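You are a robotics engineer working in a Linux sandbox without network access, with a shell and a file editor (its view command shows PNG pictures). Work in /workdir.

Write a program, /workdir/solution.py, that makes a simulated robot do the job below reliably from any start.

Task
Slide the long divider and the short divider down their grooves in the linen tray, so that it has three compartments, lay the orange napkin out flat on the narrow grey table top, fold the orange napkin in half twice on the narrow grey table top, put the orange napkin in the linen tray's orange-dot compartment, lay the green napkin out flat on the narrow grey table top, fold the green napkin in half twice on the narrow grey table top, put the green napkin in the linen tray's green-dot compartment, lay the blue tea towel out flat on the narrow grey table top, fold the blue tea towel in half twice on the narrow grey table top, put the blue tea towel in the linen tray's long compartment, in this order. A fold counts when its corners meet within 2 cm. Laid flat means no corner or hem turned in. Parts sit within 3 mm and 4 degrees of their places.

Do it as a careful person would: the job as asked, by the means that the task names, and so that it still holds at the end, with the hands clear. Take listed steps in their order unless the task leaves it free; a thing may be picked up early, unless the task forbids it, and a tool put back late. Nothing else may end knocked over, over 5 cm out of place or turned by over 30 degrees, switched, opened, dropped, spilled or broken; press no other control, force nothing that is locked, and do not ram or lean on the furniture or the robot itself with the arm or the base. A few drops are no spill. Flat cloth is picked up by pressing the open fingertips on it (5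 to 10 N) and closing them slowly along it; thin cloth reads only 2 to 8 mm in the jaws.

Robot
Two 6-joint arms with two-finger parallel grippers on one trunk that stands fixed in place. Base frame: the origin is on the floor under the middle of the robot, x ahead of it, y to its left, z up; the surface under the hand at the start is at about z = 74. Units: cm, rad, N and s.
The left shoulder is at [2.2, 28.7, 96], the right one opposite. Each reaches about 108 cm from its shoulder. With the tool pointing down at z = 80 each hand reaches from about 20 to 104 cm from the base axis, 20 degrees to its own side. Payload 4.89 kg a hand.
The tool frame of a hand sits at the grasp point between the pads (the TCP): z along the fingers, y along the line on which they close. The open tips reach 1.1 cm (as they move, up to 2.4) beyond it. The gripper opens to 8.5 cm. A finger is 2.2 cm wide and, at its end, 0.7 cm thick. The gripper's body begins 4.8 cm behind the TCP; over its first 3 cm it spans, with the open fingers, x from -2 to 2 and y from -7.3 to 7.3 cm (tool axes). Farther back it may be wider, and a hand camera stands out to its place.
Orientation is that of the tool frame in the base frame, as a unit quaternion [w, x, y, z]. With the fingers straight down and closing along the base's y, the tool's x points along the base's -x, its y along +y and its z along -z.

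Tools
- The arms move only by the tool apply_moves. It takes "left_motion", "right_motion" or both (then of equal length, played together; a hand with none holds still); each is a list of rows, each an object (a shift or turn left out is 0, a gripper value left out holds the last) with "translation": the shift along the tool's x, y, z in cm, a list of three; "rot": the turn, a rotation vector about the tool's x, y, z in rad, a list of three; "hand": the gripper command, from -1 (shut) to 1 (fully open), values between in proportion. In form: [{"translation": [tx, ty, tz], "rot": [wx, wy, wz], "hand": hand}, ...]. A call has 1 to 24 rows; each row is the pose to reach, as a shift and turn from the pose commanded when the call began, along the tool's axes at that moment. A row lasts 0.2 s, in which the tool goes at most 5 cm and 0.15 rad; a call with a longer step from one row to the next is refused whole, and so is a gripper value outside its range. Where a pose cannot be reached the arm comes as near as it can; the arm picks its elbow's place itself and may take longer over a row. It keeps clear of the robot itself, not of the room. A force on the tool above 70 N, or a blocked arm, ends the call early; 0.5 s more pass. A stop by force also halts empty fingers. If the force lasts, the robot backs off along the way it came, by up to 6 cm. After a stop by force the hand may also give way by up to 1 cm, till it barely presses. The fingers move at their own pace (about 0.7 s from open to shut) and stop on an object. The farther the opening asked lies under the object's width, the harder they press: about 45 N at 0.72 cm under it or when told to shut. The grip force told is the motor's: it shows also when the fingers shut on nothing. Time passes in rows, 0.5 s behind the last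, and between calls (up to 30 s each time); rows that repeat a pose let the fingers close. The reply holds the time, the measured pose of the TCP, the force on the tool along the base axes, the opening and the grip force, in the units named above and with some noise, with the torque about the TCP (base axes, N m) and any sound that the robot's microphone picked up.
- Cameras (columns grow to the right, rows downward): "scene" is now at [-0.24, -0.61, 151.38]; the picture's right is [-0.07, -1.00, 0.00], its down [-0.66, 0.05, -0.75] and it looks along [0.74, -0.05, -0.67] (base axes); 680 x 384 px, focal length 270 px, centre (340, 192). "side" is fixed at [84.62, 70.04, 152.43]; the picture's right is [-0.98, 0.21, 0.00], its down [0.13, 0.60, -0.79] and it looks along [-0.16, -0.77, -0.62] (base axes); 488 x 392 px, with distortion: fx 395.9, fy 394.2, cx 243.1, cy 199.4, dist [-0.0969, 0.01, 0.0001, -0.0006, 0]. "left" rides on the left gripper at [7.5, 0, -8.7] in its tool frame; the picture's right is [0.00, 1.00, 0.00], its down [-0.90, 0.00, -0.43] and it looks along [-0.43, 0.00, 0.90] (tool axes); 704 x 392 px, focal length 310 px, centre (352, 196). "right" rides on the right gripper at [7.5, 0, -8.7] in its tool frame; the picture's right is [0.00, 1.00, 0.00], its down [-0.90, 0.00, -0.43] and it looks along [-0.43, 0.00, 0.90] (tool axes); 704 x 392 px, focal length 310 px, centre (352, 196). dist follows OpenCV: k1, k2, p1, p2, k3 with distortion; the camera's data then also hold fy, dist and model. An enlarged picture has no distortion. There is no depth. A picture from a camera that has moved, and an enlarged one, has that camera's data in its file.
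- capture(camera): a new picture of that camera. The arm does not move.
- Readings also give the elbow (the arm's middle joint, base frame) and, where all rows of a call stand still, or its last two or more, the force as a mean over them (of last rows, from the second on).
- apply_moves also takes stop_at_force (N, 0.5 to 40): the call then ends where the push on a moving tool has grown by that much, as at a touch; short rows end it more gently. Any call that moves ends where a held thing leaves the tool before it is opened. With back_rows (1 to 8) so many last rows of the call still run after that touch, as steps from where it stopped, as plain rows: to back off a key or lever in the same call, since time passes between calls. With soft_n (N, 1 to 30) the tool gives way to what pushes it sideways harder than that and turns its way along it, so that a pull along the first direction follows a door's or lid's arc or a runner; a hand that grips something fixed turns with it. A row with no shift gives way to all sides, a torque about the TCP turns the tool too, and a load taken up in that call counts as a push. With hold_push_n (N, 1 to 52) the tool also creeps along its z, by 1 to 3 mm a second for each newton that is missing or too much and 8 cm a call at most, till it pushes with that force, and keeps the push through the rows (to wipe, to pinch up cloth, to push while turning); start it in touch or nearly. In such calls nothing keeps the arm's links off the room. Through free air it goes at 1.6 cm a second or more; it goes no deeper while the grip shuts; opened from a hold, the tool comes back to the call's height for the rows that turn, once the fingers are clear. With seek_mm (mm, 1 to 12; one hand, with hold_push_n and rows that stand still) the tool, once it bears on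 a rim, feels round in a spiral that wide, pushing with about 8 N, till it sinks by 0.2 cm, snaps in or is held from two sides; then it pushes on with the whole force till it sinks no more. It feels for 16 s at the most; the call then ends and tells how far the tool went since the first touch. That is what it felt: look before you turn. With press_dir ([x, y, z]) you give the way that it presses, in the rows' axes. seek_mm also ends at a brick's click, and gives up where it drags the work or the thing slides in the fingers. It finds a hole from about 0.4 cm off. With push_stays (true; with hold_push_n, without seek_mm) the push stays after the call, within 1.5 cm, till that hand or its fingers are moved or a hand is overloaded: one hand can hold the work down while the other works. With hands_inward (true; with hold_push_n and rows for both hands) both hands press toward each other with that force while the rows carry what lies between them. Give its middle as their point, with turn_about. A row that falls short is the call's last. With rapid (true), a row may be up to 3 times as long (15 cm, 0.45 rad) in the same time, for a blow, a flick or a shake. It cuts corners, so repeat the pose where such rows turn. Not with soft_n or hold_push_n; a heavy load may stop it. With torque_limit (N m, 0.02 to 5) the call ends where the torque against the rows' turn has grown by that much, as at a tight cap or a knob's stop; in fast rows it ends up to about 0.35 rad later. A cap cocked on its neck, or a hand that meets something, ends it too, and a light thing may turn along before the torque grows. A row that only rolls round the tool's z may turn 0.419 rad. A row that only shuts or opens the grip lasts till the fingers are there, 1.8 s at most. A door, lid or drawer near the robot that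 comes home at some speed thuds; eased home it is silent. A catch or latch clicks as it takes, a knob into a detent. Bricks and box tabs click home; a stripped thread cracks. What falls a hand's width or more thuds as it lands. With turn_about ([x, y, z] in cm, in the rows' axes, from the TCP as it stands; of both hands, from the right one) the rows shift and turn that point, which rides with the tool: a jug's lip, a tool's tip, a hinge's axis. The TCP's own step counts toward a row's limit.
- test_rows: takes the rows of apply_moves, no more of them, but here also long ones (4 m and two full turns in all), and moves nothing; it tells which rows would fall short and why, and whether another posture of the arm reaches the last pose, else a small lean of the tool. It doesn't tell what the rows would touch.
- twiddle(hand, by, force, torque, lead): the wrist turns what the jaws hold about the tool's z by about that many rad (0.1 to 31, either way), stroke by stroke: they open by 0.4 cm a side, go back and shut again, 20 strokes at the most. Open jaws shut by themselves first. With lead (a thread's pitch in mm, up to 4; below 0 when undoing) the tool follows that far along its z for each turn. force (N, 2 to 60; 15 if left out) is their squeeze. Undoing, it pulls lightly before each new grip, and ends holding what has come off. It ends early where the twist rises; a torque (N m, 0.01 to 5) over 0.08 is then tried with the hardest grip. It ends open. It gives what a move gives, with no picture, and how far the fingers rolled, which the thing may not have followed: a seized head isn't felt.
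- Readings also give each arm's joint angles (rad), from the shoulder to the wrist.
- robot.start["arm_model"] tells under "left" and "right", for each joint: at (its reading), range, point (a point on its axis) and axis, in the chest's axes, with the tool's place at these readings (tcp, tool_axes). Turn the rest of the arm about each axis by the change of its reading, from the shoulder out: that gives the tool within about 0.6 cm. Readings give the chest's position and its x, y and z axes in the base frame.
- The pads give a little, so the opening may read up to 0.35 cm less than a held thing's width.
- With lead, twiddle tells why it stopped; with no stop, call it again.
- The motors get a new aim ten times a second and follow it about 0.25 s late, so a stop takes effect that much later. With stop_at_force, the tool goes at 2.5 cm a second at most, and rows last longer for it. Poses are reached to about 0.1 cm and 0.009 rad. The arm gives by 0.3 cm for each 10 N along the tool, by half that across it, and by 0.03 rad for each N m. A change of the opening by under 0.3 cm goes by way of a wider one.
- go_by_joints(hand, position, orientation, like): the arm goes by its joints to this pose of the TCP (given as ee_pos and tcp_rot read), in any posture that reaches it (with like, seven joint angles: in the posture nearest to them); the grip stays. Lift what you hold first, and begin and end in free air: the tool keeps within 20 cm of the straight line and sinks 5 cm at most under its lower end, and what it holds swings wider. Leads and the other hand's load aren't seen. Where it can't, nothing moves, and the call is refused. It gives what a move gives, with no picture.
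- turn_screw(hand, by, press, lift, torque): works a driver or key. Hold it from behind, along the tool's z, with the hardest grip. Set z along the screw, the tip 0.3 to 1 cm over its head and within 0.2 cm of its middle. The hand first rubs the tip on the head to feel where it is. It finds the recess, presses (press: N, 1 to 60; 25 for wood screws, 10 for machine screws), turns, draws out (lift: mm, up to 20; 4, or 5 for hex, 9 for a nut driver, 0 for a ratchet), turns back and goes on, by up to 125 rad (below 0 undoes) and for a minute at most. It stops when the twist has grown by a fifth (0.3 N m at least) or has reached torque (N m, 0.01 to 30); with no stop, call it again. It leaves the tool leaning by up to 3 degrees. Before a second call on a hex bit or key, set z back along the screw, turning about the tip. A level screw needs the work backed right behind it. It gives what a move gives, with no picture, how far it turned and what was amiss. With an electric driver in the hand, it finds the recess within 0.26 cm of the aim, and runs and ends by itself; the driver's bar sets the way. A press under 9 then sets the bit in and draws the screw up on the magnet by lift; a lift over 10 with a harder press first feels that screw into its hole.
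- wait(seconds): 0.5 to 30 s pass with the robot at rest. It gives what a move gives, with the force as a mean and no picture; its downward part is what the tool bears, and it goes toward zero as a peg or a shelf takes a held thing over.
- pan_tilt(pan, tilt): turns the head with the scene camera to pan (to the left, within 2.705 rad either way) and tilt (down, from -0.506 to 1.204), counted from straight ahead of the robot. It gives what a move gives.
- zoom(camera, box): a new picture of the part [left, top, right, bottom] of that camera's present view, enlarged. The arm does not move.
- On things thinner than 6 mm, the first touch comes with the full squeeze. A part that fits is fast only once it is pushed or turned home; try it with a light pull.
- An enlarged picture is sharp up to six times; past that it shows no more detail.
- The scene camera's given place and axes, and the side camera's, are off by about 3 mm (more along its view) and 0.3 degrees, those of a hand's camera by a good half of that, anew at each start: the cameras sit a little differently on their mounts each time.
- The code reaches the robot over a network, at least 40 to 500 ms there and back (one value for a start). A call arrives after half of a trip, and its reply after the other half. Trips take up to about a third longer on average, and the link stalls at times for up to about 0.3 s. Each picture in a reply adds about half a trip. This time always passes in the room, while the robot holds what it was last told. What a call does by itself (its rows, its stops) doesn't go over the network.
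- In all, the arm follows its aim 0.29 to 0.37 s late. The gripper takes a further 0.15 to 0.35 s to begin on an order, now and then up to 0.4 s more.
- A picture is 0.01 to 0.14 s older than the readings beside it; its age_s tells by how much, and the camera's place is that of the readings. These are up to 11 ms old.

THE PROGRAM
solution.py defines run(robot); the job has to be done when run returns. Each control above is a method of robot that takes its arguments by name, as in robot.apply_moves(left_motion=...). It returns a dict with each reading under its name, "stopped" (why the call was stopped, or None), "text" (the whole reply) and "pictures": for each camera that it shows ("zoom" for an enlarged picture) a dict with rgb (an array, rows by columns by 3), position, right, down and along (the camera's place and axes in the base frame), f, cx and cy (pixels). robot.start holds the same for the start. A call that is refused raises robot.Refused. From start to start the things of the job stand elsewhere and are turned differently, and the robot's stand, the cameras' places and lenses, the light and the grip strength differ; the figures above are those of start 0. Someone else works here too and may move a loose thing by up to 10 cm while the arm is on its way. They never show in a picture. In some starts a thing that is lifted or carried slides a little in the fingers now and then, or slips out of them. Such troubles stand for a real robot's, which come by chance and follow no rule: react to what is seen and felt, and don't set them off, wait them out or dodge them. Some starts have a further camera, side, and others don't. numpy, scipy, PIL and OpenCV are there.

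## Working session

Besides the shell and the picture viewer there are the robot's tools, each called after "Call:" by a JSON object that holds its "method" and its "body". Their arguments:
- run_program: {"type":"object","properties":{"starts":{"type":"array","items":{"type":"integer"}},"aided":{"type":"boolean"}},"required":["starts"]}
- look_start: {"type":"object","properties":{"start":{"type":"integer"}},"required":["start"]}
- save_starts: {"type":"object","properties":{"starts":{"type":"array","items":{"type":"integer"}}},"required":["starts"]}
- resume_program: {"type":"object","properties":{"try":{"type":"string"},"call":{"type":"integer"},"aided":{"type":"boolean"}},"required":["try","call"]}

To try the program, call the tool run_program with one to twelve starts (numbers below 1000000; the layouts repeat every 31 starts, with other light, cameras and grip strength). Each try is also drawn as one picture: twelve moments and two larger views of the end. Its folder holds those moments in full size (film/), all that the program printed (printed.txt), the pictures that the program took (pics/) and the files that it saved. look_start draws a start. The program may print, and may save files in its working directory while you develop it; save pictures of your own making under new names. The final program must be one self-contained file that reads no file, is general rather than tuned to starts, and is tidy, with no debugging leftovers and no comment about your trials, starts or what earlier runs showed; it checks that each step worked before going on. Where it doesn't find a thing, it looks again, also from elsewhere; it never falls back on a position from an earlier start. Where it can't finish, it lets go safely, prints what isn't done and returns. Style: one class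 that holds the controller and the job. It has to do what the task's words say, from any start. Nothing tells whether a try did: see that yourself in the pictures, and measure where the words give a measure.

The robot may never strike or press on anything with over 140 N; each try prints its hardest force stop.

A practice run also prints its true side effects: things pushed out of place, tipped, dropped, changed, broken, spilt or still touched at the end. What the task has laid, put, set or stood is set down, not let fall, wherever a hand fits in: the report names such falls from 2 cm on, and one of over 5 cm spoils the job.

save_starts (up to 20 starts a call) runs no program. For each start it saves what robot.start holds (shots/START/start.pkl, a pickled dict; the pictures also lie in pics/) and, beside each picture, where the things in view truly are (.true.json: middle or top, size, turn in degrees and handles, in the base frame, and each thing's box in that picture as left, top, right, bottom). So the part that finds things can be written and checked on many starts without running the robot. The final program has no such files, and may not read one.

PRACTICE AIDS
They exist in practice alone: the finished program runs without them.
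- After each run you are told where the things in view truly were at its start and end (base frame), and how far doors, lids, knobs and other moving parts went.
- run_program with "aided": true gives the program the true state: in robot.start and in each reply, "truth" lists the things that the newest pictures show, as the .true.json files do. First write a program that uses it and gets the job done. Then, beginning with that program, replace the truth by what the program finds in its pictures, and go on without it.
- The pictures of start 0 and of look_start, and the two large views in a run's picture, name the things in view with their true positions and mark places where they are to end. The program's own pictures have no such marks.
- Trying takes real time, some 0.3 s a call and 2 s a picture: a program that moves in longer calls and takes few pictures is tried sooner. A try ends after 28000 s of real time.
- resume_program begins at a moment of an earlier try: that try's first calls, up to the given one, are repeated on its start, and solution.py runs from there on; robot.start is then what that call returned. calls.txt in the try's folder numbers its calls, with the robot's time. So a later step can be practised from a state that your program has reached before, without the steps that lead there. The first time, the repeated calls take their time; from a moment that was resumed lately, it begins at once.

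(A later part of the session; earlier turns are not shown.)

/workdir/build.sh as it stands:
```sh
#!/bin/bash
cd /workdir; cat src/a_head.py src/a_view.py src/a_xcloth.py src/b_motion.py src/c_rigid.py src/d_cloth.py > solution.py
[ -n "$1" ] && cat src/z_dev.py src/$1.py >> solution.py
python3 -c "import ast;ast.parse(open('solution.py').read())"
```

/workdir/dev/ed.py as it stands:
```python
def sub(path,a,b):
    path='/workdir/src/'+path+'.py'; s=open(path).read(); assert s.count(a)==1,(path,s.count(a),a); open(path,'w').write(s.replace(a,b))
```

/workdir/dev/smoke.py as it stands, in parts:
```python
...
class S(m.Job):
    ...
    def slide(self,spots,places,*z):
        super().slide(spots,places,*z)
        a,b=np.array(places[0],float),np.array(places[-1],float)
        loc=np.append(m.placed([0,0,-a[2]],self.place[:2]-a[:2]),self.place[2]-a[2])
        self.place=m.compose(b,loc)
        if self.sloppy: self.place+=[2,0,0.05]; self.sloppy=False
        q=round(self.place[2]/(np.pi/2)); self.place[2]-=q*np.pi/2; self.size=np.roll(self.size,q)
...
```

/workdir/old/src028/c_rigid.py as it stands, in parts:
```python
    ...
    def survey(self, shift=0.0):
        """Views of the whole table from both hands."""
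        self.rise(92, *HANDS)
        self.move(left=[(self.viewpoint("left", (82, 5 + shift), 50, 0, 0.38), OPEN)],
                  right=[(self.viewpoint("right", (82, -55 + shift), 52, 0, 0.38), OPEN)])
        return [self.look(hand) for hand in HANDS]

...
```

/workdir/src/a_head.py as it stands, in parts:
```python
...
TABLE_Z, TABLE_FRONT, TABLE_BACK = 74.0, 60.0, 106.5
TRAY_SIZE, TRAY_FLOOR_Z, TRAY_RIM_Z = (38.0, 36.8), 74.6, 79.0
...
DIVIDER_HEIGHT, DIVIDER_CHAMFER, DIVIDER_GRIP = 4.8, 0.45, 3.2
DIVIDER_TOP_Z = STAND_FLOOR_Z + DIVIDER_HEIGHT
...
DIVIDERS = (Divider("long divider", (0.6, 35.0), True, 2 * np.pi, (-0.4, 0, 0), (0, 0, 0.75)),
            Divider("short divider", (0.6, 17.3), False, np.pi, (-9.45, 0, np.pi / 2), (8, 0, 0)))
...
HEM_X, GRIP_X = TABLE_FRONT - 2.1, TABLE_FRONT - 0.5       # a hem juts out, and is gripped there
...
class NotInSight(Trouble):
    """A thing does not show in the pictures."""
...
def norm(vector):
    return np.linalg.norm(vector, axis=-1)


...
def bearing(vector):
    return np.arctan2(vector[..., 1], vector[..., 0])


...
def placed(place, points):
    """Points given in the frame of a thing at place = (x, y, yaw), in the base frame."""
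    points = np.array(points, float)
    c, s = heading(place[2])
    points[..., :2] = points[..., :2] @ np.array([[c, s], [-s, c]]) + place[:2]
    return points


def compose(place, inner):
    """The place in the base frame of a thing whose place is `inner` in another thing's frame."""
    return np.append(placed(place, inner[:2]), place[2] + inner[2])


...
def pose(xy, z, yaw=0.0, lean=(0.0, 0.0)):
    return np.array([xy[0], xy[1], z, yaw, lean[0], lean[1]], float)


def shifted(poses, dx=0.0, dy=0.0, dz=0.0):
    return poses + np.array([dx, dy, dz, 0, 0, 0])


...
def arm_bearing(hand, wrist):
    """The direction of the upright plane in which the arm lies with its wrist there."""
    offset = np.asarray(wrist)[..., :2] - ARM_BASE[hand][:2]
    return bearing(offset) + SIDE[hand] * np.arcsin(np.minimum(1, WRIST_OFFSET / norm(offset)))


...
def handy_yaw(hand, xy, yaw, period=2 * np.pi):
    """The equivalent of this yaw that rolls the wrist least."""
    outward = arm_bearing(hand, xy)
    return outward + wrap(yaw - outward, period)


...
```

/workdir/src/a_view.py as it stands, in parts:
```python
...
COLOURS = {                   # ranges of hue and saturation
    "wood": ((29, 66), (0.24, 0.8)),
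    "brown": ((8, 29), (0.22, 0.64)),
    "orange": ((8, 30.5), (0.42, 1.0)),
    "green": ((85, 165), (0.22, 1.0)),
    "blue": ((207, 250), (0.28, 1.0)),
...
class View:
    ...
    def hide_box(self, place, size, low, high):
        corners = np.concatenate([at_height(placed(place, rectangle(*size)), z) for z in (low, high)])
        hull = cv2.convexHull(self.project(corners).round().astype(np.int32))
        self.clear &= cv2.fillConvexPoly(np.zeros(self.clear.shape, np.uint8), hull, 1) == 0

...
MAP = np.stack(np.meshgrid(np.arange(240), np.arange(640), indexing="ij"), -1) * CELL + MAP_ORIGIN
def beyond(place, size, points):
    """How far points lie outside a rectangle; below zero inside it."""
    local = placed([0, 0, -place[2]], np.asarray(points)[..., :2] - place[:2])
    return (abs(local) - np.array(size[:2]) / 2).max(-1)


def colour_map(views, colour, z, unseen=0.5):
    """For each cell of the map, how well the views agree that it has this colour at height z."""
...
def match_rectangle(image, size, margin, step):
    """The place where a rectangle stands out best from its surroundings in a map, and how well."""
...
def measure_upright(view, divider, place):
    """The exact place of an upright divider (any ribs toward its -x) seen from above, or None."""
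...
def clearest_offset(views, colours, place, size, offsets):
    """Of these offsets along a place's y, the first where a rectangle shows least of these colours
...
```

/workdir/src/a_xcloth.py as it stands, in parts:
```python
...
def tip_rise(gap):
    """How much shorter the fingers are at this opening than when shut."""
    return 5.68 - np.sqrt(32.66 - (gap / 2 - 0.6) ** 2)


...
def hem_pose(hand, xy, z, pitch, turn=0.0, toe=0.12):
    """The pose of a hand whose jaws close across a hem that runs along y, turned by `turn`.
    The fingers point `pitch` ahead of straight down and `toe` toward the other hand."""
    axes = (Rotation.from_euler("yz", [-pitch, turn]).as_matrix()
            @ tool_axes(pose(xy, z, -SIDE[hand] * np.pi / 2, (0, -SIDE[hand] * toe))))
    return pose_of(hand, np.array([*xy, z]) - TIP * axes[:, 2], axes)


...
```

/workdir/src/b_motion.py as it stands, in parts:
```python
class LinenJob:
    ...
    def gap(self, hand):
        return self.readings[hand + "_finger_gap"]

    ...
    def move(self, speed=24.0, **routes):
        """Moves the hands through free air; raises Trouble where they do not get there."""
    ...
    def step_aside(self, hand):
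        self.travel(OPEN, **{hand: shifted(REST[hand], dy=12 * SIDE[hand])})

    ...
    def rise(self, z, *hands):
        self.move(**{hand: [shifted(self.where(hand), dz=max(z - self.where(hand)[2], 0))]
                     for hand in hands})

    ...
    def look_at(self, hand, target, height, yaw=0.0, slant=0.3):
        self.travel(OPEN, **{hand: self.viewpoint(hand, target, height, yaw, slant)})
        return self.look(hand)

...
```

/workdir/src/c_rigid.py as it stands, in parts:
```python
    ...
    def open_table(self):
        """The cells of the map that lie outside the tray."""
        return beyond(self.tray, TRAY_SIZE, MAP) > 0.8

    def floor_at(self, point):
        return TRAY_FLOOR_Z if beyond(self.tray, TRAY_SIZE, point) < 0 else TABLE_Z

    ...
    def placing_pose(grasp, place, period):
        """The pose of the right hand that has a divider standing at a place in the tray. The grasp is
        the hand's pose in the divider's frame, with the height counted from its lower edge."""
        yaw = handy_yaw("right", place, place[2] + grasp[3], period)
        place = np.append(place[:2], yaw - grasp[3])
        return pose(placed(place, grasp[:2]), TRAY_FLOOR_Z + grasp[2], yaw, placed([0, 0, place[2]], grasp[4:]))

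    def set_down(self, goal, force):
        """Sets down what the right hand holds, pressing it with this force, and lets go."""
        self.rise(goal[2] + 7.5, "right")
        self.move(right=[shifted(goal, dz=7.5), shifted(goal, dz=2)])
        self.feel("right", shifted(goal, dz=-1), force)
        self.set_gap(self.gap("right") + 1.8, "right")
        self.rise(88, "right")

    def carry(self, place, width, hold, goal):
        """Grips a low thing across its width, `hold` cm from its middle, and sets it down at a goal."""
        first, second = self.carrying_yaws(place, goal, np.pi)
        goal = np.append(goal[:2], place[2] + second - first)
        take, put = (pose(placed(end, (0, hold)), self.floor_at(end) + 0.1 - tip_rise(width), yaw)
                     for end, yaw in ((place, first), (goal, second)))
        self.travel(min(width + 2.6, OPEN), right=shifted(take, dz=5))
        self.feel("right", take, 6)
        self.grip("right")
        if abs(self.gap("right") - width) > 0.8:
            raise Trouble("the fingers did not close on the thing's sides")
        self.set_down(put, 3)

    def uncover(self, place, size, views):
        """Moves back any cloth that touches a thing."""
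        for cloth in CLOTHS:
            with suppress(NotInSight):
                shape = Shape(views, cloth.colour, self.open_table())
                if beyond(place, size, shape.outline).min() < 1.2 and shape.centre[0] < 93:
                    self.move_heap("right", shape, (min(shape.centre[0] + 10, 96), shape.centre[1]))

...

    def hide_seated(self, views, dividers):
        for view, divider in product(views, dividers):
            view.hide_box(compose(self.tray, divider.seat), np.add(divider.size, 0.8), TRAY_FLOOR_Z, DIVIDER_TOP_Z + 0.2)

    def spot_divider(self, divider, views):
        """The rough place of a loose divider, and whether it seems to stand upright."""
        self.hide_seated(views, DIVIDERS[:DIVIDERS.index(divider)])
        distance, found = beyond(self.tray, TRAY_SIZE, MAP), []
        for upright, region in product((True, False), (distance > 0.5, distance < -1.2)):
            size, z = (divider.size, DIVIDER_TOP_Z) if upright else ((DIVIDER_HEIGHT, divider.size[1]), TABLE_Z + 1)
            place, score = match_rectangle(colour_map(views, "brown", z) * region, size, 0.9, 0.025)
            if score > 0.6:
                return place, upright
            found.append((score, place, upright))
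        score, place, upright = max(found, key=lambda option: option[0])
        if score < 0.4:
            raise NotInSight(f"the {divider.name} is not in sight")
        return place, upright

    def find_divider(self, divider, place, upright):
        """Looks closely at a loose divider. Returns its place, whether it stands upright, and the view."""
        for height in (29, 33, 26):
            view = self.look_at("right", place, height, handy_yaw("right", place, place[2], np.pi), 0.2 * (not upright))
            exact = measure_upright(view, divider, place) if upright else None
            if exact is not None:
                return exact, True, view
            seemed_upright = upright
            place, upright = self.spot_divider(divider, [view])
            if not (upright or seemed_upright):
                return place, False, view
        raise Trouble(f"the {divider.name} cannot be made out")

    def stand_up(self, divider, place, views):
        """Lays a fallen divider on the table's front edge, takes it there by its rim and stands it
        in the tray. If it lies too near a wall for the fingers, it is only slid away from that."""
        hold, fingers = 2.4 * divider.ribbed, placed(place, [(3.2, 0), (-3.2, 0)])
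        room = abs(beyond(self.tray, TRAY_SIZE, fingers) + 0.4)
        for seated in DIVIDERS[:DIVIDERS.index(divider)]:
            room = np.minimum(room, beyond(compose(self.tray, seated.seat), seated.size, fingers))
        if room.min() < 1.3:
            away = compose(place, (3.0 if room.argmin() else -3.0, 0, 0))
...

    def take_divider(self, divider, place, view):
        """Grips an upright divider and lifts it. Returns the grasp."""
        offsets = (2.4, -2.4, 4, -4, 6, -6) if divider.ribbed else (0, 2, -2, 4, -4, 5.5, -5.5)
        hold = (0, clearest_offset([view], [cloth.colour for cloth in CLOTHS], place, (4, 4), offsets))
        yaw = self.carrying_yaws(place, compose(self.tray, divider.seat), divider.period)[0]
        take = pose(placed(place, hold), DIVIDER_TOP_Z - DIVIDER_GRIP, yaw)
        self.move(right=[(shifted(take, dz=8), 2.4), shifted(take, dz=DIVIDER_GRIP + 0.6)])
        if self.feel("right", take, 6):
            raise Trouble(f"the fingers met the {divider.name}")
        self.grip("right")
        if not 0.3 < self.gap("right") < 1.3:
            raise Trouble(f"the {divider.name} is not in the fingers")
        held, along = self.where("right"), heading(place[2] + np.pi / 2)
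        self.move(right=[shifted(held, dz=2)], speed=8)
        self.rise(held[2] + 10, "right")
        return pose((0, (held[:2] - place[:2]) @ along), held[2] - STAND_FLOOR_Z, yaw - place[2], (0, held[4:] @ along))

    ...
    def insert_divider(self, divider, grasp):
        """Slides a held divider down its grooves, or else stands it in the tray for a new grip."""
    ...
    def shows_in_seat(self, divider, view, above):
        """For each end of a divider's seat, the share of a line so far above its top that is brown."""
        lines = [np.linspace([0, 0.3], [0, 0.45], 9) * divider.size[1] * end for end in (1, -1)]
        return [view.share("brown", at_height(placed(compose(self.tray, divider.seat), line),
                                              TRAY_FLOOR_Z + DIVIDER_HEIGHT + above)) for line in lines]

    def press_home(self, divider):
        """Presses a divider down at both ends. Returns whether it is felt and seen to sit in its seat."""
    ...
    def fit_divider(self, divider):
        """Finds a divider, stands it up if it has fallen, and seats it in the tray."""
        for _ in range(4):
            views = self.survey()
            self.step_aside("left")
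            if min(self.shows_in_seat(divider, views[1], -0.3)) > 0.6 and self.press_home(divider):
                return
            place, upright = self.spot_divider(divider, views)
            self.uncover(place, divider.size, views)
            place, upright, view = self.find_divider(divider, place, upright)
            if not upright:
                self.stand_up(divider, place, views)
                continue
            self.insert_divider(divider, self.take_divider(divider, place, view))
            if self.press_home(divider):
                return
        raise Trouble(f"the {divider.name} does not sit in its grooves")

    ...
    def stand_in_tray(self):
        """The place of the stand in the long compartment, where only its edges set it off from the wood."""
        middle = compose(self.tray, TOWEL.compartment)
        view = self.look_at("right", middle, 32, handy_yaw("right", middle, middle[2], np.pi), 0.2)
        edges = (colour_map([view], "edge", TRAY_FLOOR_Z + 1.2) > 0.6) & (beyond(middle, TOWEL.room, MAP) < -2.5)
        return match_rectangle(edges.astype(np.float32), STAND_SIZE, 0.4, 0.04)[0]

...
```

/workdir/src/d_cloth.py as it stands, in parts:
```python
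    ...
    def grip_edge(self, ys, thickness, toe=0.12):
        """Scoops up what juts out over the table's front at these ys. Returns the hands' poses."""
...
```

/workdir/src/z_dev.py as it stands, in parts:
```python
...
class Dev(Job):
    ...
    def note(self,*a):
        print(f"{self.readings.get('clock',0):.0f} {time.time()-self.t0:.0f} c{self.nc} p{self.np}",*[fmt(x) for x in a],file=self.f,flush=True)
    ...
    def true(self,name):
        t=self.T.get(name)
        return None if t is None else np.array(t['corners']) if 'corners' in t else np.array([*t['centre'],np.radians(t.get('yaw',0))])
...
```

```bash
cd /workdir; cat src/z_dev.py src/full.py src/drop.py; cat dev/t.py dev/ed.py; ls dev
```

```text
import time, json, traceback, sys
STARTS={(81.7,-57.0):0,(83.5,-62.6):1,(82.7,-57.8):2,(82.7,-62.4):3,(81.3,-57.6):4,(82.3,-64.7):5,(84.8,-63.9):6,(81.9,-59.8):7,(81.3,-58.1):8,(82.6,-56.0):9,(83.2,-55.7):10,(83.8,-66.3):11,(84.5,-72.0):12,(82.3,-59.2):13,(83.1,-60.2):14,(82.8,-67.0):15,(82.5,-59.1):16,(81.8,-58.0):17,(84.6,-55.6):18,(85.8,-57.3):19,(81.7,-56.9):20,(83.2,-60.3):21,(82.8,-65.2):22,(82.8,-58.3):23,(80.9,-72.8):24,(84.0,-57.9):25,(83.2,-59.5):26,(85.8,-59.2):27,(82.6,-56.3):28,(83.0,-63.5):29,(82.9,-55.8):30}
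class OutOfTime(Exception): pass
def fmt(x):
    if isinstance(x,(Cloth,Divider)): return x.name.split()[0]
    if isinstance(x,Shape): return 'shape'
    if isinstance(x,View): return 'v'
    if isinstance(x,(bool,np.bool_)): return str(bool(x))
    if isinstance(x,(np.ndarray,float,np.floating)): return str(np.round(np.asarray(x,float),2).tolist()).replace(' ','')
    if isinstance(x,dict): return '{'+' '.join(f'{k}:{fmt(v)}' for k,v in x.items())+'}'
    if isinstance(x,(list,tuple)): return '('+' '.join(fmt(v) for v in x)+')'
    if callable(x): return x.__name__
    return str(x)
def top_image(view,y0,half=32,res=0.125):
    X,Y=np.meshgrid(np.arange(108,54,-res),np.arange(y0+half,y0-half,-res),indexing='ij')
    P=view.project(np.stack([X,Y,np.full_like(X,74.3)],-1)).astype(np.float32)
    return np.clip(cv2.remap(view.rgb,P[...,0],P[...,1],cv2.INTER_CUBIC)[:,:,::-1]*255,0,255).astype(np.uint8)
Job=LinenJob
class Dev(Job):
    limit=1e9; zooms=True
    def __init__(self,robot):
        global DEV; DEV=self
        self.T={}; self.t0=time.time(); self.f=open('log.txt','w'); self.np=0; self.nc=0; self.tag=''; self.last_drawn=None
        self.readings=robot.start; self.layout=None
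        self.take_truth(robot.start)
        if 'linen tray' in self.T:
            c=self.T['linen tray']['centre']
            self.layout=STARTS[min(STARTS,key=lambda k:np.hypot(k[0]-c[0],k[1]-c[1]))]
        super().__init__(robot)
    def take_truth(self,r):
        for t in r.get('truth',[]): self.T[t['name']]=t
    def note(self,*a):
        print(f"{self.readings.get('clock',0):.0f} {time.time()-self.t0:.0f} c{self.nc} p{self.np}",*[fmt(x) for x in a],file=self.f,flush=True)
    def command(self,name,**kw):
        if time.time()-self.t0>self.limit: raise OutOfTime()
        r=super().command(name,**kw); self.nc+=1
        self.take_truth(r)
        if r.get('stopped') and 'by as much as was asked' not in r['stopped']: self.note('STOP',r['stopped'][:90])
        for k in r:
            if 'sound' in k or 'heard' in k: self.note('SOUND',r[k])
        if name in ('capture','zoom'):
            pic=list(r['pictures'].values())[0]; self.np+=1
            st=[f.name for f in traceback.extract_stack() if f.name not in ('command','look','look_at','look_ahead','traced','view_cloth','zoom_at') and f.name[0]!='<']
            n=f"p{self.np:03d}_{kw['camera']}{'Z' if name=='zoom' else ''}_{self.tag or st[-1]}"
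            cv2.imwrite(n+'.png',pic['rgb'][:,:,::-1],[cv2.IMWRITE_PNG_COMPRESSION,1])
            meta={k:(v.tolist() if isinstance(v,np.ndarray) else v) for k,v in pic.items() if k!='rgb'}
            meta['truth']=self.T; meta['now']={k:v for k,v in self.readings.items() if k.startswith(('left_','right_','clock'))}
            meta['white']=self.white[kw['camera']].tolist(); meta['mount']=self.mount[kw['camera']].tolist()
            meta['tray']=None if self.tray is None else self.tray.tolist()
            json.dump(meta,open(n+'.json','w'))
        return r
    def show(self,tag,*hs):
        n=self.readings
        self.note(tag,*[x for h in hs for x in (h[0],self.where(h),'F',self.force(h).round(0),'gap',n[h+'_finger_gap'],'gf',round(n[h+'_grip_force']))])
    def zoom_at(self,view,camera,point,half):
        u,v=view.project(point); h,w=view.hue.shape
        hh=min(max(view.focal*half/norm(np.asarray(point)-view.position),h/12),h/2-1); hw=hh*w/h
        u=np.clip(u,hw,w-hw); v=np.clip(v,hh,h-hh)
        self.command('zoom',camera=camera,box=[int(x) for x in (u-hw,v-hh,u+hw,v+hh)])
    def true(self,name):
        t=self.T.get(name)
        return None if t is None else np.array(t['corners']) if 'corners' in t else np.array([*t['centre'],np.radians(t.get('yaw',0))])
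    def let_go_safely(self):
        self.note('SETBACK',sys.exc_info()[1],[f.name for f in traceback.extract_tb(sys.exc_info()[2]) if f.name!='traced'][2:])
        super().let_go_safely()
    def view_cloth(self,cloth,y):
        s=super().view_cloth(cloth,y); c=s.corners(); who=sys._getframe(1).f_code.co_name
        self.note('SEE',who,round(s.area/np.prod(cloth.size),2),'sides',norm(c-np.roll(c,1,0)).round(1),'gaps',s.gaps(c).round(1),'at',s.box()[0],'nearx',c[1:3,0].round(1))
        y0=s.centre[1]; im=np.ascontiguousarray(top_image(s.views[0],y0)); px=lambda p:(int((y0+32-p[1])*8),int((108-p[0])*8))
        self.last_drawn=(im,px,f'top{self.np:03d}_{who}.png'); cv2.imwrite(self.last_drawn[2],im)
        if who=='neat_corners' and self.zooms:
            self.zoom_at(s.views[1],'right',at_height(s.centre,74.5),max(s.box()[1][0],s.box()[1][1]*0.56)*0.56)
        return s
    def pinch(self,grasps):
        if self.last_drawn:
            im,px,n=self.last_drawn; self.last_drawn=None
            for g in grasps.values():
                d=heading(g[3]+np.pi/2)*2.25; cv2.line(im,px(g[:2]+d),px(g[:2]-d),(0,255,255),3)
            cv2.imwrite(n,im)
        super().pinch(grasps); self.note('pinch',[self.gap(h) for h in grasps])
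    def grip(self,*hs):
        super().grip(*hs); self.show('grip',*hs)
    def slide(self,spots,places,*a):
        super().slide(spots,places,*a)
        self.note('slid',[norm(self.where(h)[:2]-placed(np.array(places[-1],float),s)) for h,s in spots.items()],[self.where(h)[2] for h in spots],np.array(places[0],float),np.array(places[-1],float))
    def feel(self,hand,goal,force,*a):
        r=super().feel(hand,goal,force,*a)
        if sys._getframe(1).f_code.co_name=='press_home': self.note('height',self.where(hand)[2]-79.4,r)
        return r
    def locate_tray(self,view,tol):
        old=self.tray; r=super().locate_tray(view,tol)
        if old is not None and (not r or old is not self.tray): self.note('TRAY CHANGED',r,self.tray-old)
        return r
    def is_stowed(self,cloth):
        r=super().is_stowed(cloth)
        if self.zooms: self.zoom_at(self.look('right'),'right',at_height(placed(self.tray,cloth.compartment[:2]),75),max(cloth.size)*0.33)
        t=self.true(cloth.name); p=compose(self.tray,cloth.compartment)
        self.note('STOWED',r,None if t is None else placed([0,0,-p[2]],t-[*p[:2],0]).round(1)); return r
def trace(name,before):
    inner=getattr(Dev,name)
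    def traced(self,*a,**k):
        if before: self.note('>',name,*[x for x in a if not isinstance(x,(View,Shape,dict,list)) and np.size(fmt(x))and len(fmt(x))<40])
        r=inner(self,*a,**k)
        if not before: self.note('<',name,r)
        return r
    traced.__name__=name
    setattr(Dev,name,traced)
for n in 'fit_divider stand_up put_away move_heap carry fold stow relay spread lift_by trail draw_in return_stand'.split(): trace(n,True)
for n in 'spot_divider find_divider probe_grooves press_home stand_on_table stand_in_tray make_room'.split(): trace(n,False)
_fit=fit_box
def fit_box(views,place,size,*a,**k):
    r=_fit(views,place,size,*a,**k)
    if size==TRAY_SIZE and 'DEV' in globals() and any(f.name in('check_tray','measure_tray') for f in traceback.extract_stack()): DEV.note('fit',r[0]-place,r[2])
    return r
_fc=find_corner
def find_corner(view,colour,guess,side):
    r=_fc(view,colour,guess,side); DEV.note('aim',None if r is None else (r-guess).round(1)); return r
_rect=Shape.is_rectangle
def _rect2(s,size,*a):
    r=_rect(s,size,*a)
    if sys._getframe(1).f_code.co_name=='is_stowed':
        c=s.corners(); DEV.note('intray',r,round(s.area/np.prod(size),2),norm(c-np.roll(c,1,0)).round(1),s.gaps(c).round(1))
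    return r
Shape.is_rectangle=_rect2
def run(robot):
    b=Dev(robot); b.limit=7000
    try: b.run()
    except Exception: b.note(traceback.format_exc())
    b.note('END')
PLAN={0:(0,'lift'),1:(0,'view'),2:(0,'low'),3:(1,'lift'),4:(1,'view'),5:(1,'low'),6:(0,'mid'),7:None,8:(1,'mid'),9:(0,'view'),10:(1,'view'),11:None,
 12:(0,'lift'),13:(0,'view'),14:(0,'mid'),15:(1,'lift'),16:(1,'view'),17:(1,'mid'),18:(0,'mid'),19:(0,'view'),20:(1,'view'),21:(1,'mid'),22:(0,'lift'),23:(1,'lift'),24:(0,'view')}
class Drop(Dev):
    done=False
    def insert_divider(self,d,grasp):
        p=PLAN.get(self.layout)
        if p and not self.done and DIVIDERS[p[0]] is d:
            self.done=True
            aim=self.placing_pose(grasp,compose(self.tray,d.seat),d.period); vp=self.viewpoint('right',self.tray,38,aim[3],0.3); now=self.where('right')
            goal={'lift':now+[0.5,-1.5,0,0.1,0.05,0],'view':vp+[0,0,0,0,0.04,0.03],'mid':0.5*now+0.5*vp,'low':aim+[0.5,0.4,7,0.03,0.03,0]}[p[1]]
            self.move(right=[goal]); self.set_gap(3,'right'); self.command('wait',seconds=1); self.note('DROPPED',p)
            raise Trouble('dropped')
        super().insert_divider(d,grasp)
    def find_divider(self,d,*a):
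        r=super().find_divider(d,*a); self.note('true',self.true(d.name)); return r
    def flatten(self,*a): raise OutOfTime()
def run(robot):
    b=Drop(robot); b.limit=800
    try: b.run()
    except OutOfTime: pass
    except Exception: b.note(traceback.format_exc())
    b.note('END')
import sys; sys.path.insert(0,'/workdir/dev')
import fake,importlib.util,os,numpy as np,glob,time,cv2
sp=importlib.util.spec_from_file_location('sol','/workdir/solution.py'); m=importlib.util.module_from_spec(sp); sp.loader.exec_module(m)
os.makedirs('/tmp/fake',exist_ok=True); os.chdir('/tmp/fake')
from lib import pic
from mont import mont
np.set_printoptions(precision=2,suppress=True,linewidth=160)
def view(run,n):
    P=pic(glob.glob(f'/workdir/runs/{run}/p{n:03d}*.png')[0]); v=m.View(P,np.array(P['white'],np.float32),np.array(P['mount'])); v.hide_fingers(); v.P=P; return v
def tplace(v,name):
    t=v.P['truth'][name]; return np.array([*t['centre'][:2],np.radians(t['yaw'])])
def job(v):
    b=m.LinenJob.__new__(m.LinenJob); b.tray=np.array(v.P['tray']) if v.P.get('tray') else tplace(v,'linen tray'); b.table_left=38; return b
def shape(run,p,col):
    V=[view(run,n) for n in (p-1,p)]; return m.Shape(V,col,job(V[1]).open_table())
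def sub(path,a,b):
    path='/workdir/src/'+path+'.py'; s=open(path).read(); assert s.count(a)==1,(path,s.count(a),a); open(path,'w').write(s.replace(a,b))
brief.sh
colors.py
ed.py
fake.py
lib.py
m1.png
m2.png
mont.py
px.py
smoke.py
smoke2.py
survey.py
t.py
t_ribs.py
t_rigid.py
```

```bash
cd /workdir; cat > /tmp/e1.py <<'EOF'
import sys; sys.path.insert(0,'dev')
from ed import sub
s=open('src/c_rigid.py').read()
a=s.index('    def hide_seated'); b=s.index('    def take_divider')
new='''    def hide_seated(self, views, dividers):
        for view, divider in product(views, dividers):
            view.hide_box(compose(self.tray, divider.seat), np.add(divider.size, 0.8),
                          TRAY_FLOOR_Z, DIVIDER_TOP_Z + 0.2)

    def wall_distance(self, seated, points):
        """How far points are from the tray's walls and from these seated dividers."""
        return np.min([abs(beyond(self.tray, TRAY_SIZE, points) + 0.4)] + [
            beyond(compose(self.tray, divider.seat), divider.size, points) for divider in seated], axis=0)

    def spot_divider(self, divider, seated, views):
        """The rough place of a loose divider, and whether it seems to stand upright."""
        self.hide_seated(views, seated)
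        free, found = self.wall_distance(seated, MAP) > 0.9, []
        for upright, region in product((True, False), (free & self.open_table(), free)):
            size, z = (divider.size, DIVIDER_TOP_Z) if upright else ((DIVIDER_HEIGHT, divider.size[1]), TABLE_Z + 1)
            place, score = match_rectangle(colour_map(views, "brown", z, 0) * region, size, 0.9, 0.025)
            if score > 0.6:
                return place, upright
            found.append((score, place, upright))
        score, place, upright = max(found, key=lambda option: option[0])
        if score < 0.3:
            raise NotInSight(f"the {divider.name} is not in sight")
        return place, upright

    def find_divider(self, divider, place):
        """Looks closely at a loose divider. If it stands upright, returns its exact place and the view."""
        for height in (29, 33):
            view = self.look_at("right", place, height, handy_yaw("right", place, place[2], np.pi), 0)
            exact = measure_upright(view, divider, place)
            if exact is not None:
                return exact, view
        return None

    def recover(self, divider, seated, place, views):
        """Takes a fallen divider one step on: away from a wall, down on to the tray's floor, or
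        from there on to its edge."""
        close = [self.look_at("right", place, 38, arm_bearing("right", place) + turn, 0.4) for turn in (-1.3, 1.3, 0)]
        self.hide_seated(close, seated)
        middle, axes, share = fit_plate(close, place, divider.size[1])
        if share < 0.5:
            raise NotInSight(f"the {divider.name} cannot be made out")
        place = np.append(middle[:2], bearing(axes[:, 1]) - np.pi / 2)
        width = norm(axes[:2, [0, 2]].T) @ (divider.size[0], DIVIDER_HEIGHT)
        holds = [hold for hold in np.array([0.07, -0.07, 0.2, -0.2, 0.33, -0.33]) * divider.size[1]
                 if self.wall_distance(seated, placed(place, np.linspace((-width / 2 - 1, hold),
                                                                         (width / 2 + 1, hold), 9))).min() > 1.3]
        spine = placed(place, np.linspace((0, -0.42), (0, 0.42), 30) * divider.size[1])
        if not holds:
            away = max((compose(place, (x, 0, 0)) for x in (-4, 4)), key=lambda end: self.wall_distance(seated, end))
            self.slide({"right": (0, 0)}, [place, away], max(middle[2], TRAY_FLOOR_Z) + 3.4 - width / 2)
        elif (abs(axes[2, 0]) > 0.96 and abs(holds[0]) < 0.1 * divider.size[1]
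              and beyond(self.tray, TRAY_SIZE, middle) < 0 and self.wall_distance(seated, spine).min() > 0.6):
            self.stand_up(divider, place, holds[0], views)
        else:
            self.carry(place, width, holds[0], compose(self.tray, divider.rest), middle[2] + holds[0] * axes[2, 1] - 1)

    def stand_up(self, divider, place, hold, views):
        """Lays a flat divider on the table's front edge, takes it there by its rim and stands it in the tray."""
        front = np.array([TABLE_FRONT + 0.7, 0, 0])
        front[1] = clearest_offset(views, COLOURS, front + [1.5, 0, 0], (6, divider.size[1] + 4), range(-24, 16, 3))
        self.carry(place, DIVIDER_HEIGHT, hold, front)
        self.grip_edge({"right": front[1] + abs(hold)}, 3.0, 0)
        self.move(speed=12, right=[hem_pose("right", (GRIP_X + run, front[1] + abs(hold)), TABLE_Z + z, pitch, toe=0)
                                   for run, z, pitch in ((0, 5, 0.9), (3, 12, 0))])
        grasp = pose((0, abs(hold)), front[0] + DIVIDER_HEIGHT / 2 - GRIP_X, np.pi / 2)
        self.set_down(self.placing_pose(grasp, compose(self.tray, divider.rest), np.pi), 8)

'''
open('src/c_rigid.py','w').write(s[:a]+new+s[b:])
sub('c_rigid','''        for _ in range(4):
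            views = self.survey()
            self.step_aside("left")
            if min(self.shows_in_seat(divider, views[1], -0.3)) > 0.6 and self.press_home(divider):
                return
            place, upright = self.spot_divider(divider, views)
            self.uncover(place, divider.size, views)
            place, upright, view = self.find_divider(divider, place, upright)
            if not upright:
                self.stand_up(divider, place, views)
                continue
            self.insert_divider(divider, self.take_divider(divider, place, view))
''','''        seated = DIVIDERS[:DIVIDERS.index(divider)]
        for _ in range(5):
            views = self.survey()
            self.step_aside("left")
            if min(self.shows_in_seat(divider, views[1], -0.3)) > 0.6 and self.press_home(divider):
                return
            place, upright = self.spot_divider(divider, seated, views)
            self.uncover(place, divider.size, views)
            found = upright and self.find_divider(divider, place)
            if not found:
                self.recover(divider, seated, place, views)
                continue
            self.insert_divider(divider, self.take_divider(divider, *found))
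''')
sub('c_rigid','''        self.rise(goal[2] + 7.5, "right")
        self.move(right=[shifted(goal, dz=7.5), shifted(goal, dz=2)])
''','''        self.rise(goal[2] + 9, "right")
        self.move(right=[shifted(goal, dz=9), shifted(goal, dz=3)])
''')
sub('c_rigid','''    def carry(self, place, width, hold, goal):
        """Grips a low thing across its width, `hold` cm from its middle, and sets it down at a goal."""''',
'''    def carry(self, place, width, hold, goal, lowest=TABLE_Z):
        """Grips a low thing across its width, `hold` cm from its middle and with the tips no lower
        than given, and sets it down at a goal."""''')
sub('c_rigid','''        take, put = (pose(placed(end, (0, hold)), self.floor_at(end) + 0.1 - tip_rise(width), yaw)
                     for end, yaw in ((place, first), (goal, second)))
''','''        take, put = (pose(placed(end, (0, hold)), max(self.floor_at(end), z) + 0.1 - tip_rise(width), yaw)
                     for end, yaw, z in ((place, first, lowest), (goal, second, TABLE_Z)))
''')
sub('c_rigid','''        if abs(self.gap("right") - width) > 0.8:''','''        if not 0.3 < self.gap("right") < width + 1:''')
sub('c_rigid','colour_map([view], "edge", TRAY_FLOOR_Z + 1.2) > 0.6','colour_map([view], "edge", TRAY_FLOOR_Z + 1.2, 0) > 0.6')
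sub('z_dev',"'fit_divider stand_up put_away","'fit_divider recover stand_up put_away")
sub('z_dev',"_fc=find_corner","""_fp=fit_plate
def fit_plate(*a):
    r=_fp(*a); DEV.note('plate',r[0],r[1][:,0],r[1][:,1],r[2],[DEV.true(d.name) for d in DIVIDERS]); return r
_fc=find_corner""")
EOF
python3 /tmp/e1.py && ./build.sh full && cat dev/smoke.py | head -60; cat dev/fake.py | head -80
```

```text
import sys; sys.path.insert(0,'/workdir/dev')
import fake,importlib.util,os,numpy as np,glob,time,cv2,json,traceback
sp=importlib.util.spec_from_file_location('sol','/workdir/solution.py'); m=importlib.util.module_from_spec(sp); sp.loader.exec_module(m)
os.makedirs('/tmp/fake',exist_ok=True); os.chdir('/tmp/fake')
class V:
    clear=np.ones((4,4),bool)
    def mask(s,c): return np.zeros((4,4),bool)
    def share(s,*a): return 0
class S(m.Job):
    def locate_tray(self,v,t): return True
    def look(self,h): return V()
    def look_ahead(self): return None
    def view_cloth(self,cloth,y):
        y=np.clip(y,-25,15)
        self.travel(m.OPEN, **{hand: self.viewpoint(hand, (79, y + 13 * m.SIDE[hand]), 47, 0, 0.4) for hand in m.HANDS})
        return self.shape()
    def shape(self):
        m.colour_map=lambda *a:((m.beyond(self.place,self.size,m.MAP)<0)&(a[1]=='x')).astype(np.float32)
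        return m.Shape([],'x',m.MAP[...,0]>0)
    def slide(self,spots,places,*z):
        super().slide(spots,places,*z)
        a,b=np.array(places[0],float),np.array(places[-1],float)
        loc=np.append(m.placed([0,0,-a[2]],self.place[:2]-a[:2]),self.place[2]-a[2])
        self.place=m.compose(b,loc)
        if self.sloppy: self.place+=[2,0,0.05]; self.sloppy=False
        q=round(self.place[2]/(np.pi/2)); self.place[2]-=q*np.pi/2; self.size=np.roll(self.size,q)
    def let_go(self,depth,th):
        super().let_go(depth,th)
        if self.folding:
            self.place=self.place+[self.size[0]/4,0,0]; self.size=self.size*[0.5,1]
    def play(self,tracks,**o):
        c=self.clearance(tracks); self.minc=min(self.minc,c)
        if c<1: print('      close %.1f'%c,[(f.name,f.lineno) for f in traceback.extract_stack()[-5:-1]],{h:np.round(p[-1],1) for h,(p,g) in tracks.items()})
        for h,(p,g) in tracks.items():
            a=m.arm_at(h,np.array(p)); self.maxroll=max(self.maxroll,abs(a.roll).max()); self.maxs=max(self.maxs,a.stretch.max())
        return super().play(tracks,**o)
    def rep(self,tag):
        self.line+=' | %s c%.1f r%.1f s%.0f'%(tag,self.minc,self.maxroll,self.maxs); self.minc=99; self.maxroll=self.maxs=0
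m.find_corner=lambda *a:None
m.hanging_length=lambda *a:None
for k in map(int,sys.argv[1:]):
  for cloth in m.CLOTHS:
    f=fake.Fake(k); b=S(f); b.minc=99; b.maxroll=b.maxs=0; b.folding=b.sloppy=False; T={t['name']:t for t in f.start['truth']}
    t=T['linen tray']; b.tray=np.array([*t['centre'][:2],np.radians(t['yaw'])])
    edge=m.placed(b.tray,m.rectangle(*m.TRAY_SIZE))[:,1].max()
    g=np.array(T['green napkin']['corners'])[:,1]
    left={'orange':g.min(),'green':g.max()-15,'blue':g.max()+4}[cloth.colour]
    y=(edge+left)/2
    b.line='%d %s y %.0f'%(k,cloth.colour,y)
    try:
        b.place=np.array([64+cloth.size[0]/2,y+1,0.1]); b.size=np.array(cloth.size)
        sh=b.view_cloth(cloth,y)
        b.relay(cloth,sh.corners(),y); b.rep('relay')
        b.place=np.array([63.5+cloth.size[0]/2,y,0.0]); b.folding=True
        b.while_neat(b.fold,cloth,0,y,y); b.rep('fold1')
        y2=min(left-18,0) if cloth.colour!='blue' else left-25
        b.sloppy=True
        b.while_neat(b.fold,cloth,1,y,y2); b.rep('fold2')
        b.while_neat(b.stow,cloth,2,y2,y2); b.rep('stow')
    except Exception: traceback.print_exc()
"""A kinematic stand-in for the robot, to catch slips in the code before a real try."""
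import pickle,json,glob,numpy as np,os,sys,importlib.util
from scipy.spatial.transform import Rotation as Rot
class Fake:
    class Refused(Exception): pass
    def __init__(s,k):
        s.start=pickle.load(open(f'/workdir/shots/{k}/start.pkl','rb'))
        th={}
        for f in glob.glob(f'/workdir/shots/{k}/pics/*.true.json'):
            for t in json.load(open(f))['things']: th[t['name']]=t
        s.start['truth']=list(th.values()); s.r={k:v for k,v in s.start.items() if k!='pictures'}
    def apply_moves(s,**kw):
        s.r=dict(s.r)
        for h in ('left','right'):
            rows=kw.get(h+'_motion')
            if not rows: continue
            assert 1<=len(rows)<=24
            R=Rot.from_quat(np.roll(s.r[h+'_tcp_rot'],-1)); p=np.array(s.r[h+'_ee_pos'])
            s.r[h+'_ee_pos']=(p+R.apply(rows[-1]['translation'])).tolist(); s.r[h+'_tcp_rot']=np.roll((R*Rot.from_rotvec(rows[-1]['rot'])).as_quat(),1).tolist()
            for r in rows:
                if 'hand' in r: s.r[h+'_finger_gap']=max(0.15,(r['hand']+1)*4.25); s.r[h+'_grip_force']=30*(r['hand']<-0.9)
            n=len(rows)
        s.r['clock']+=0.2*n+0.8
        return s.r
    def wait(s,seconds): return s.r
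    def pan_tilt(s,**k): return s.r
    def capture(s,camera): return {'stopped':None,'pictures':{camera:s.start['pictures'][camera]}}
    def zoom(s,camera,box): return {'stopped':None,'pictures':{'zoom':s.start['pictures'][camera]}}
if __name__=='__main__':
    sp=importlib.util.spec_from_file_location('sol','/workdir/solution.py'); m=importlib.util.module_from_spec(sp); sp.loader.exec_module(m)
    os.makedirs('/tmp/fake',exist_ok=True); os.chdir('/tmp/fake')
    for k in map(int,sys.argv[1:]):
        for f in glob.glob('p*'): os.remove(f)
        f=Fake(k); m.run(f); print(k,'ok',f.r['clock'])
```

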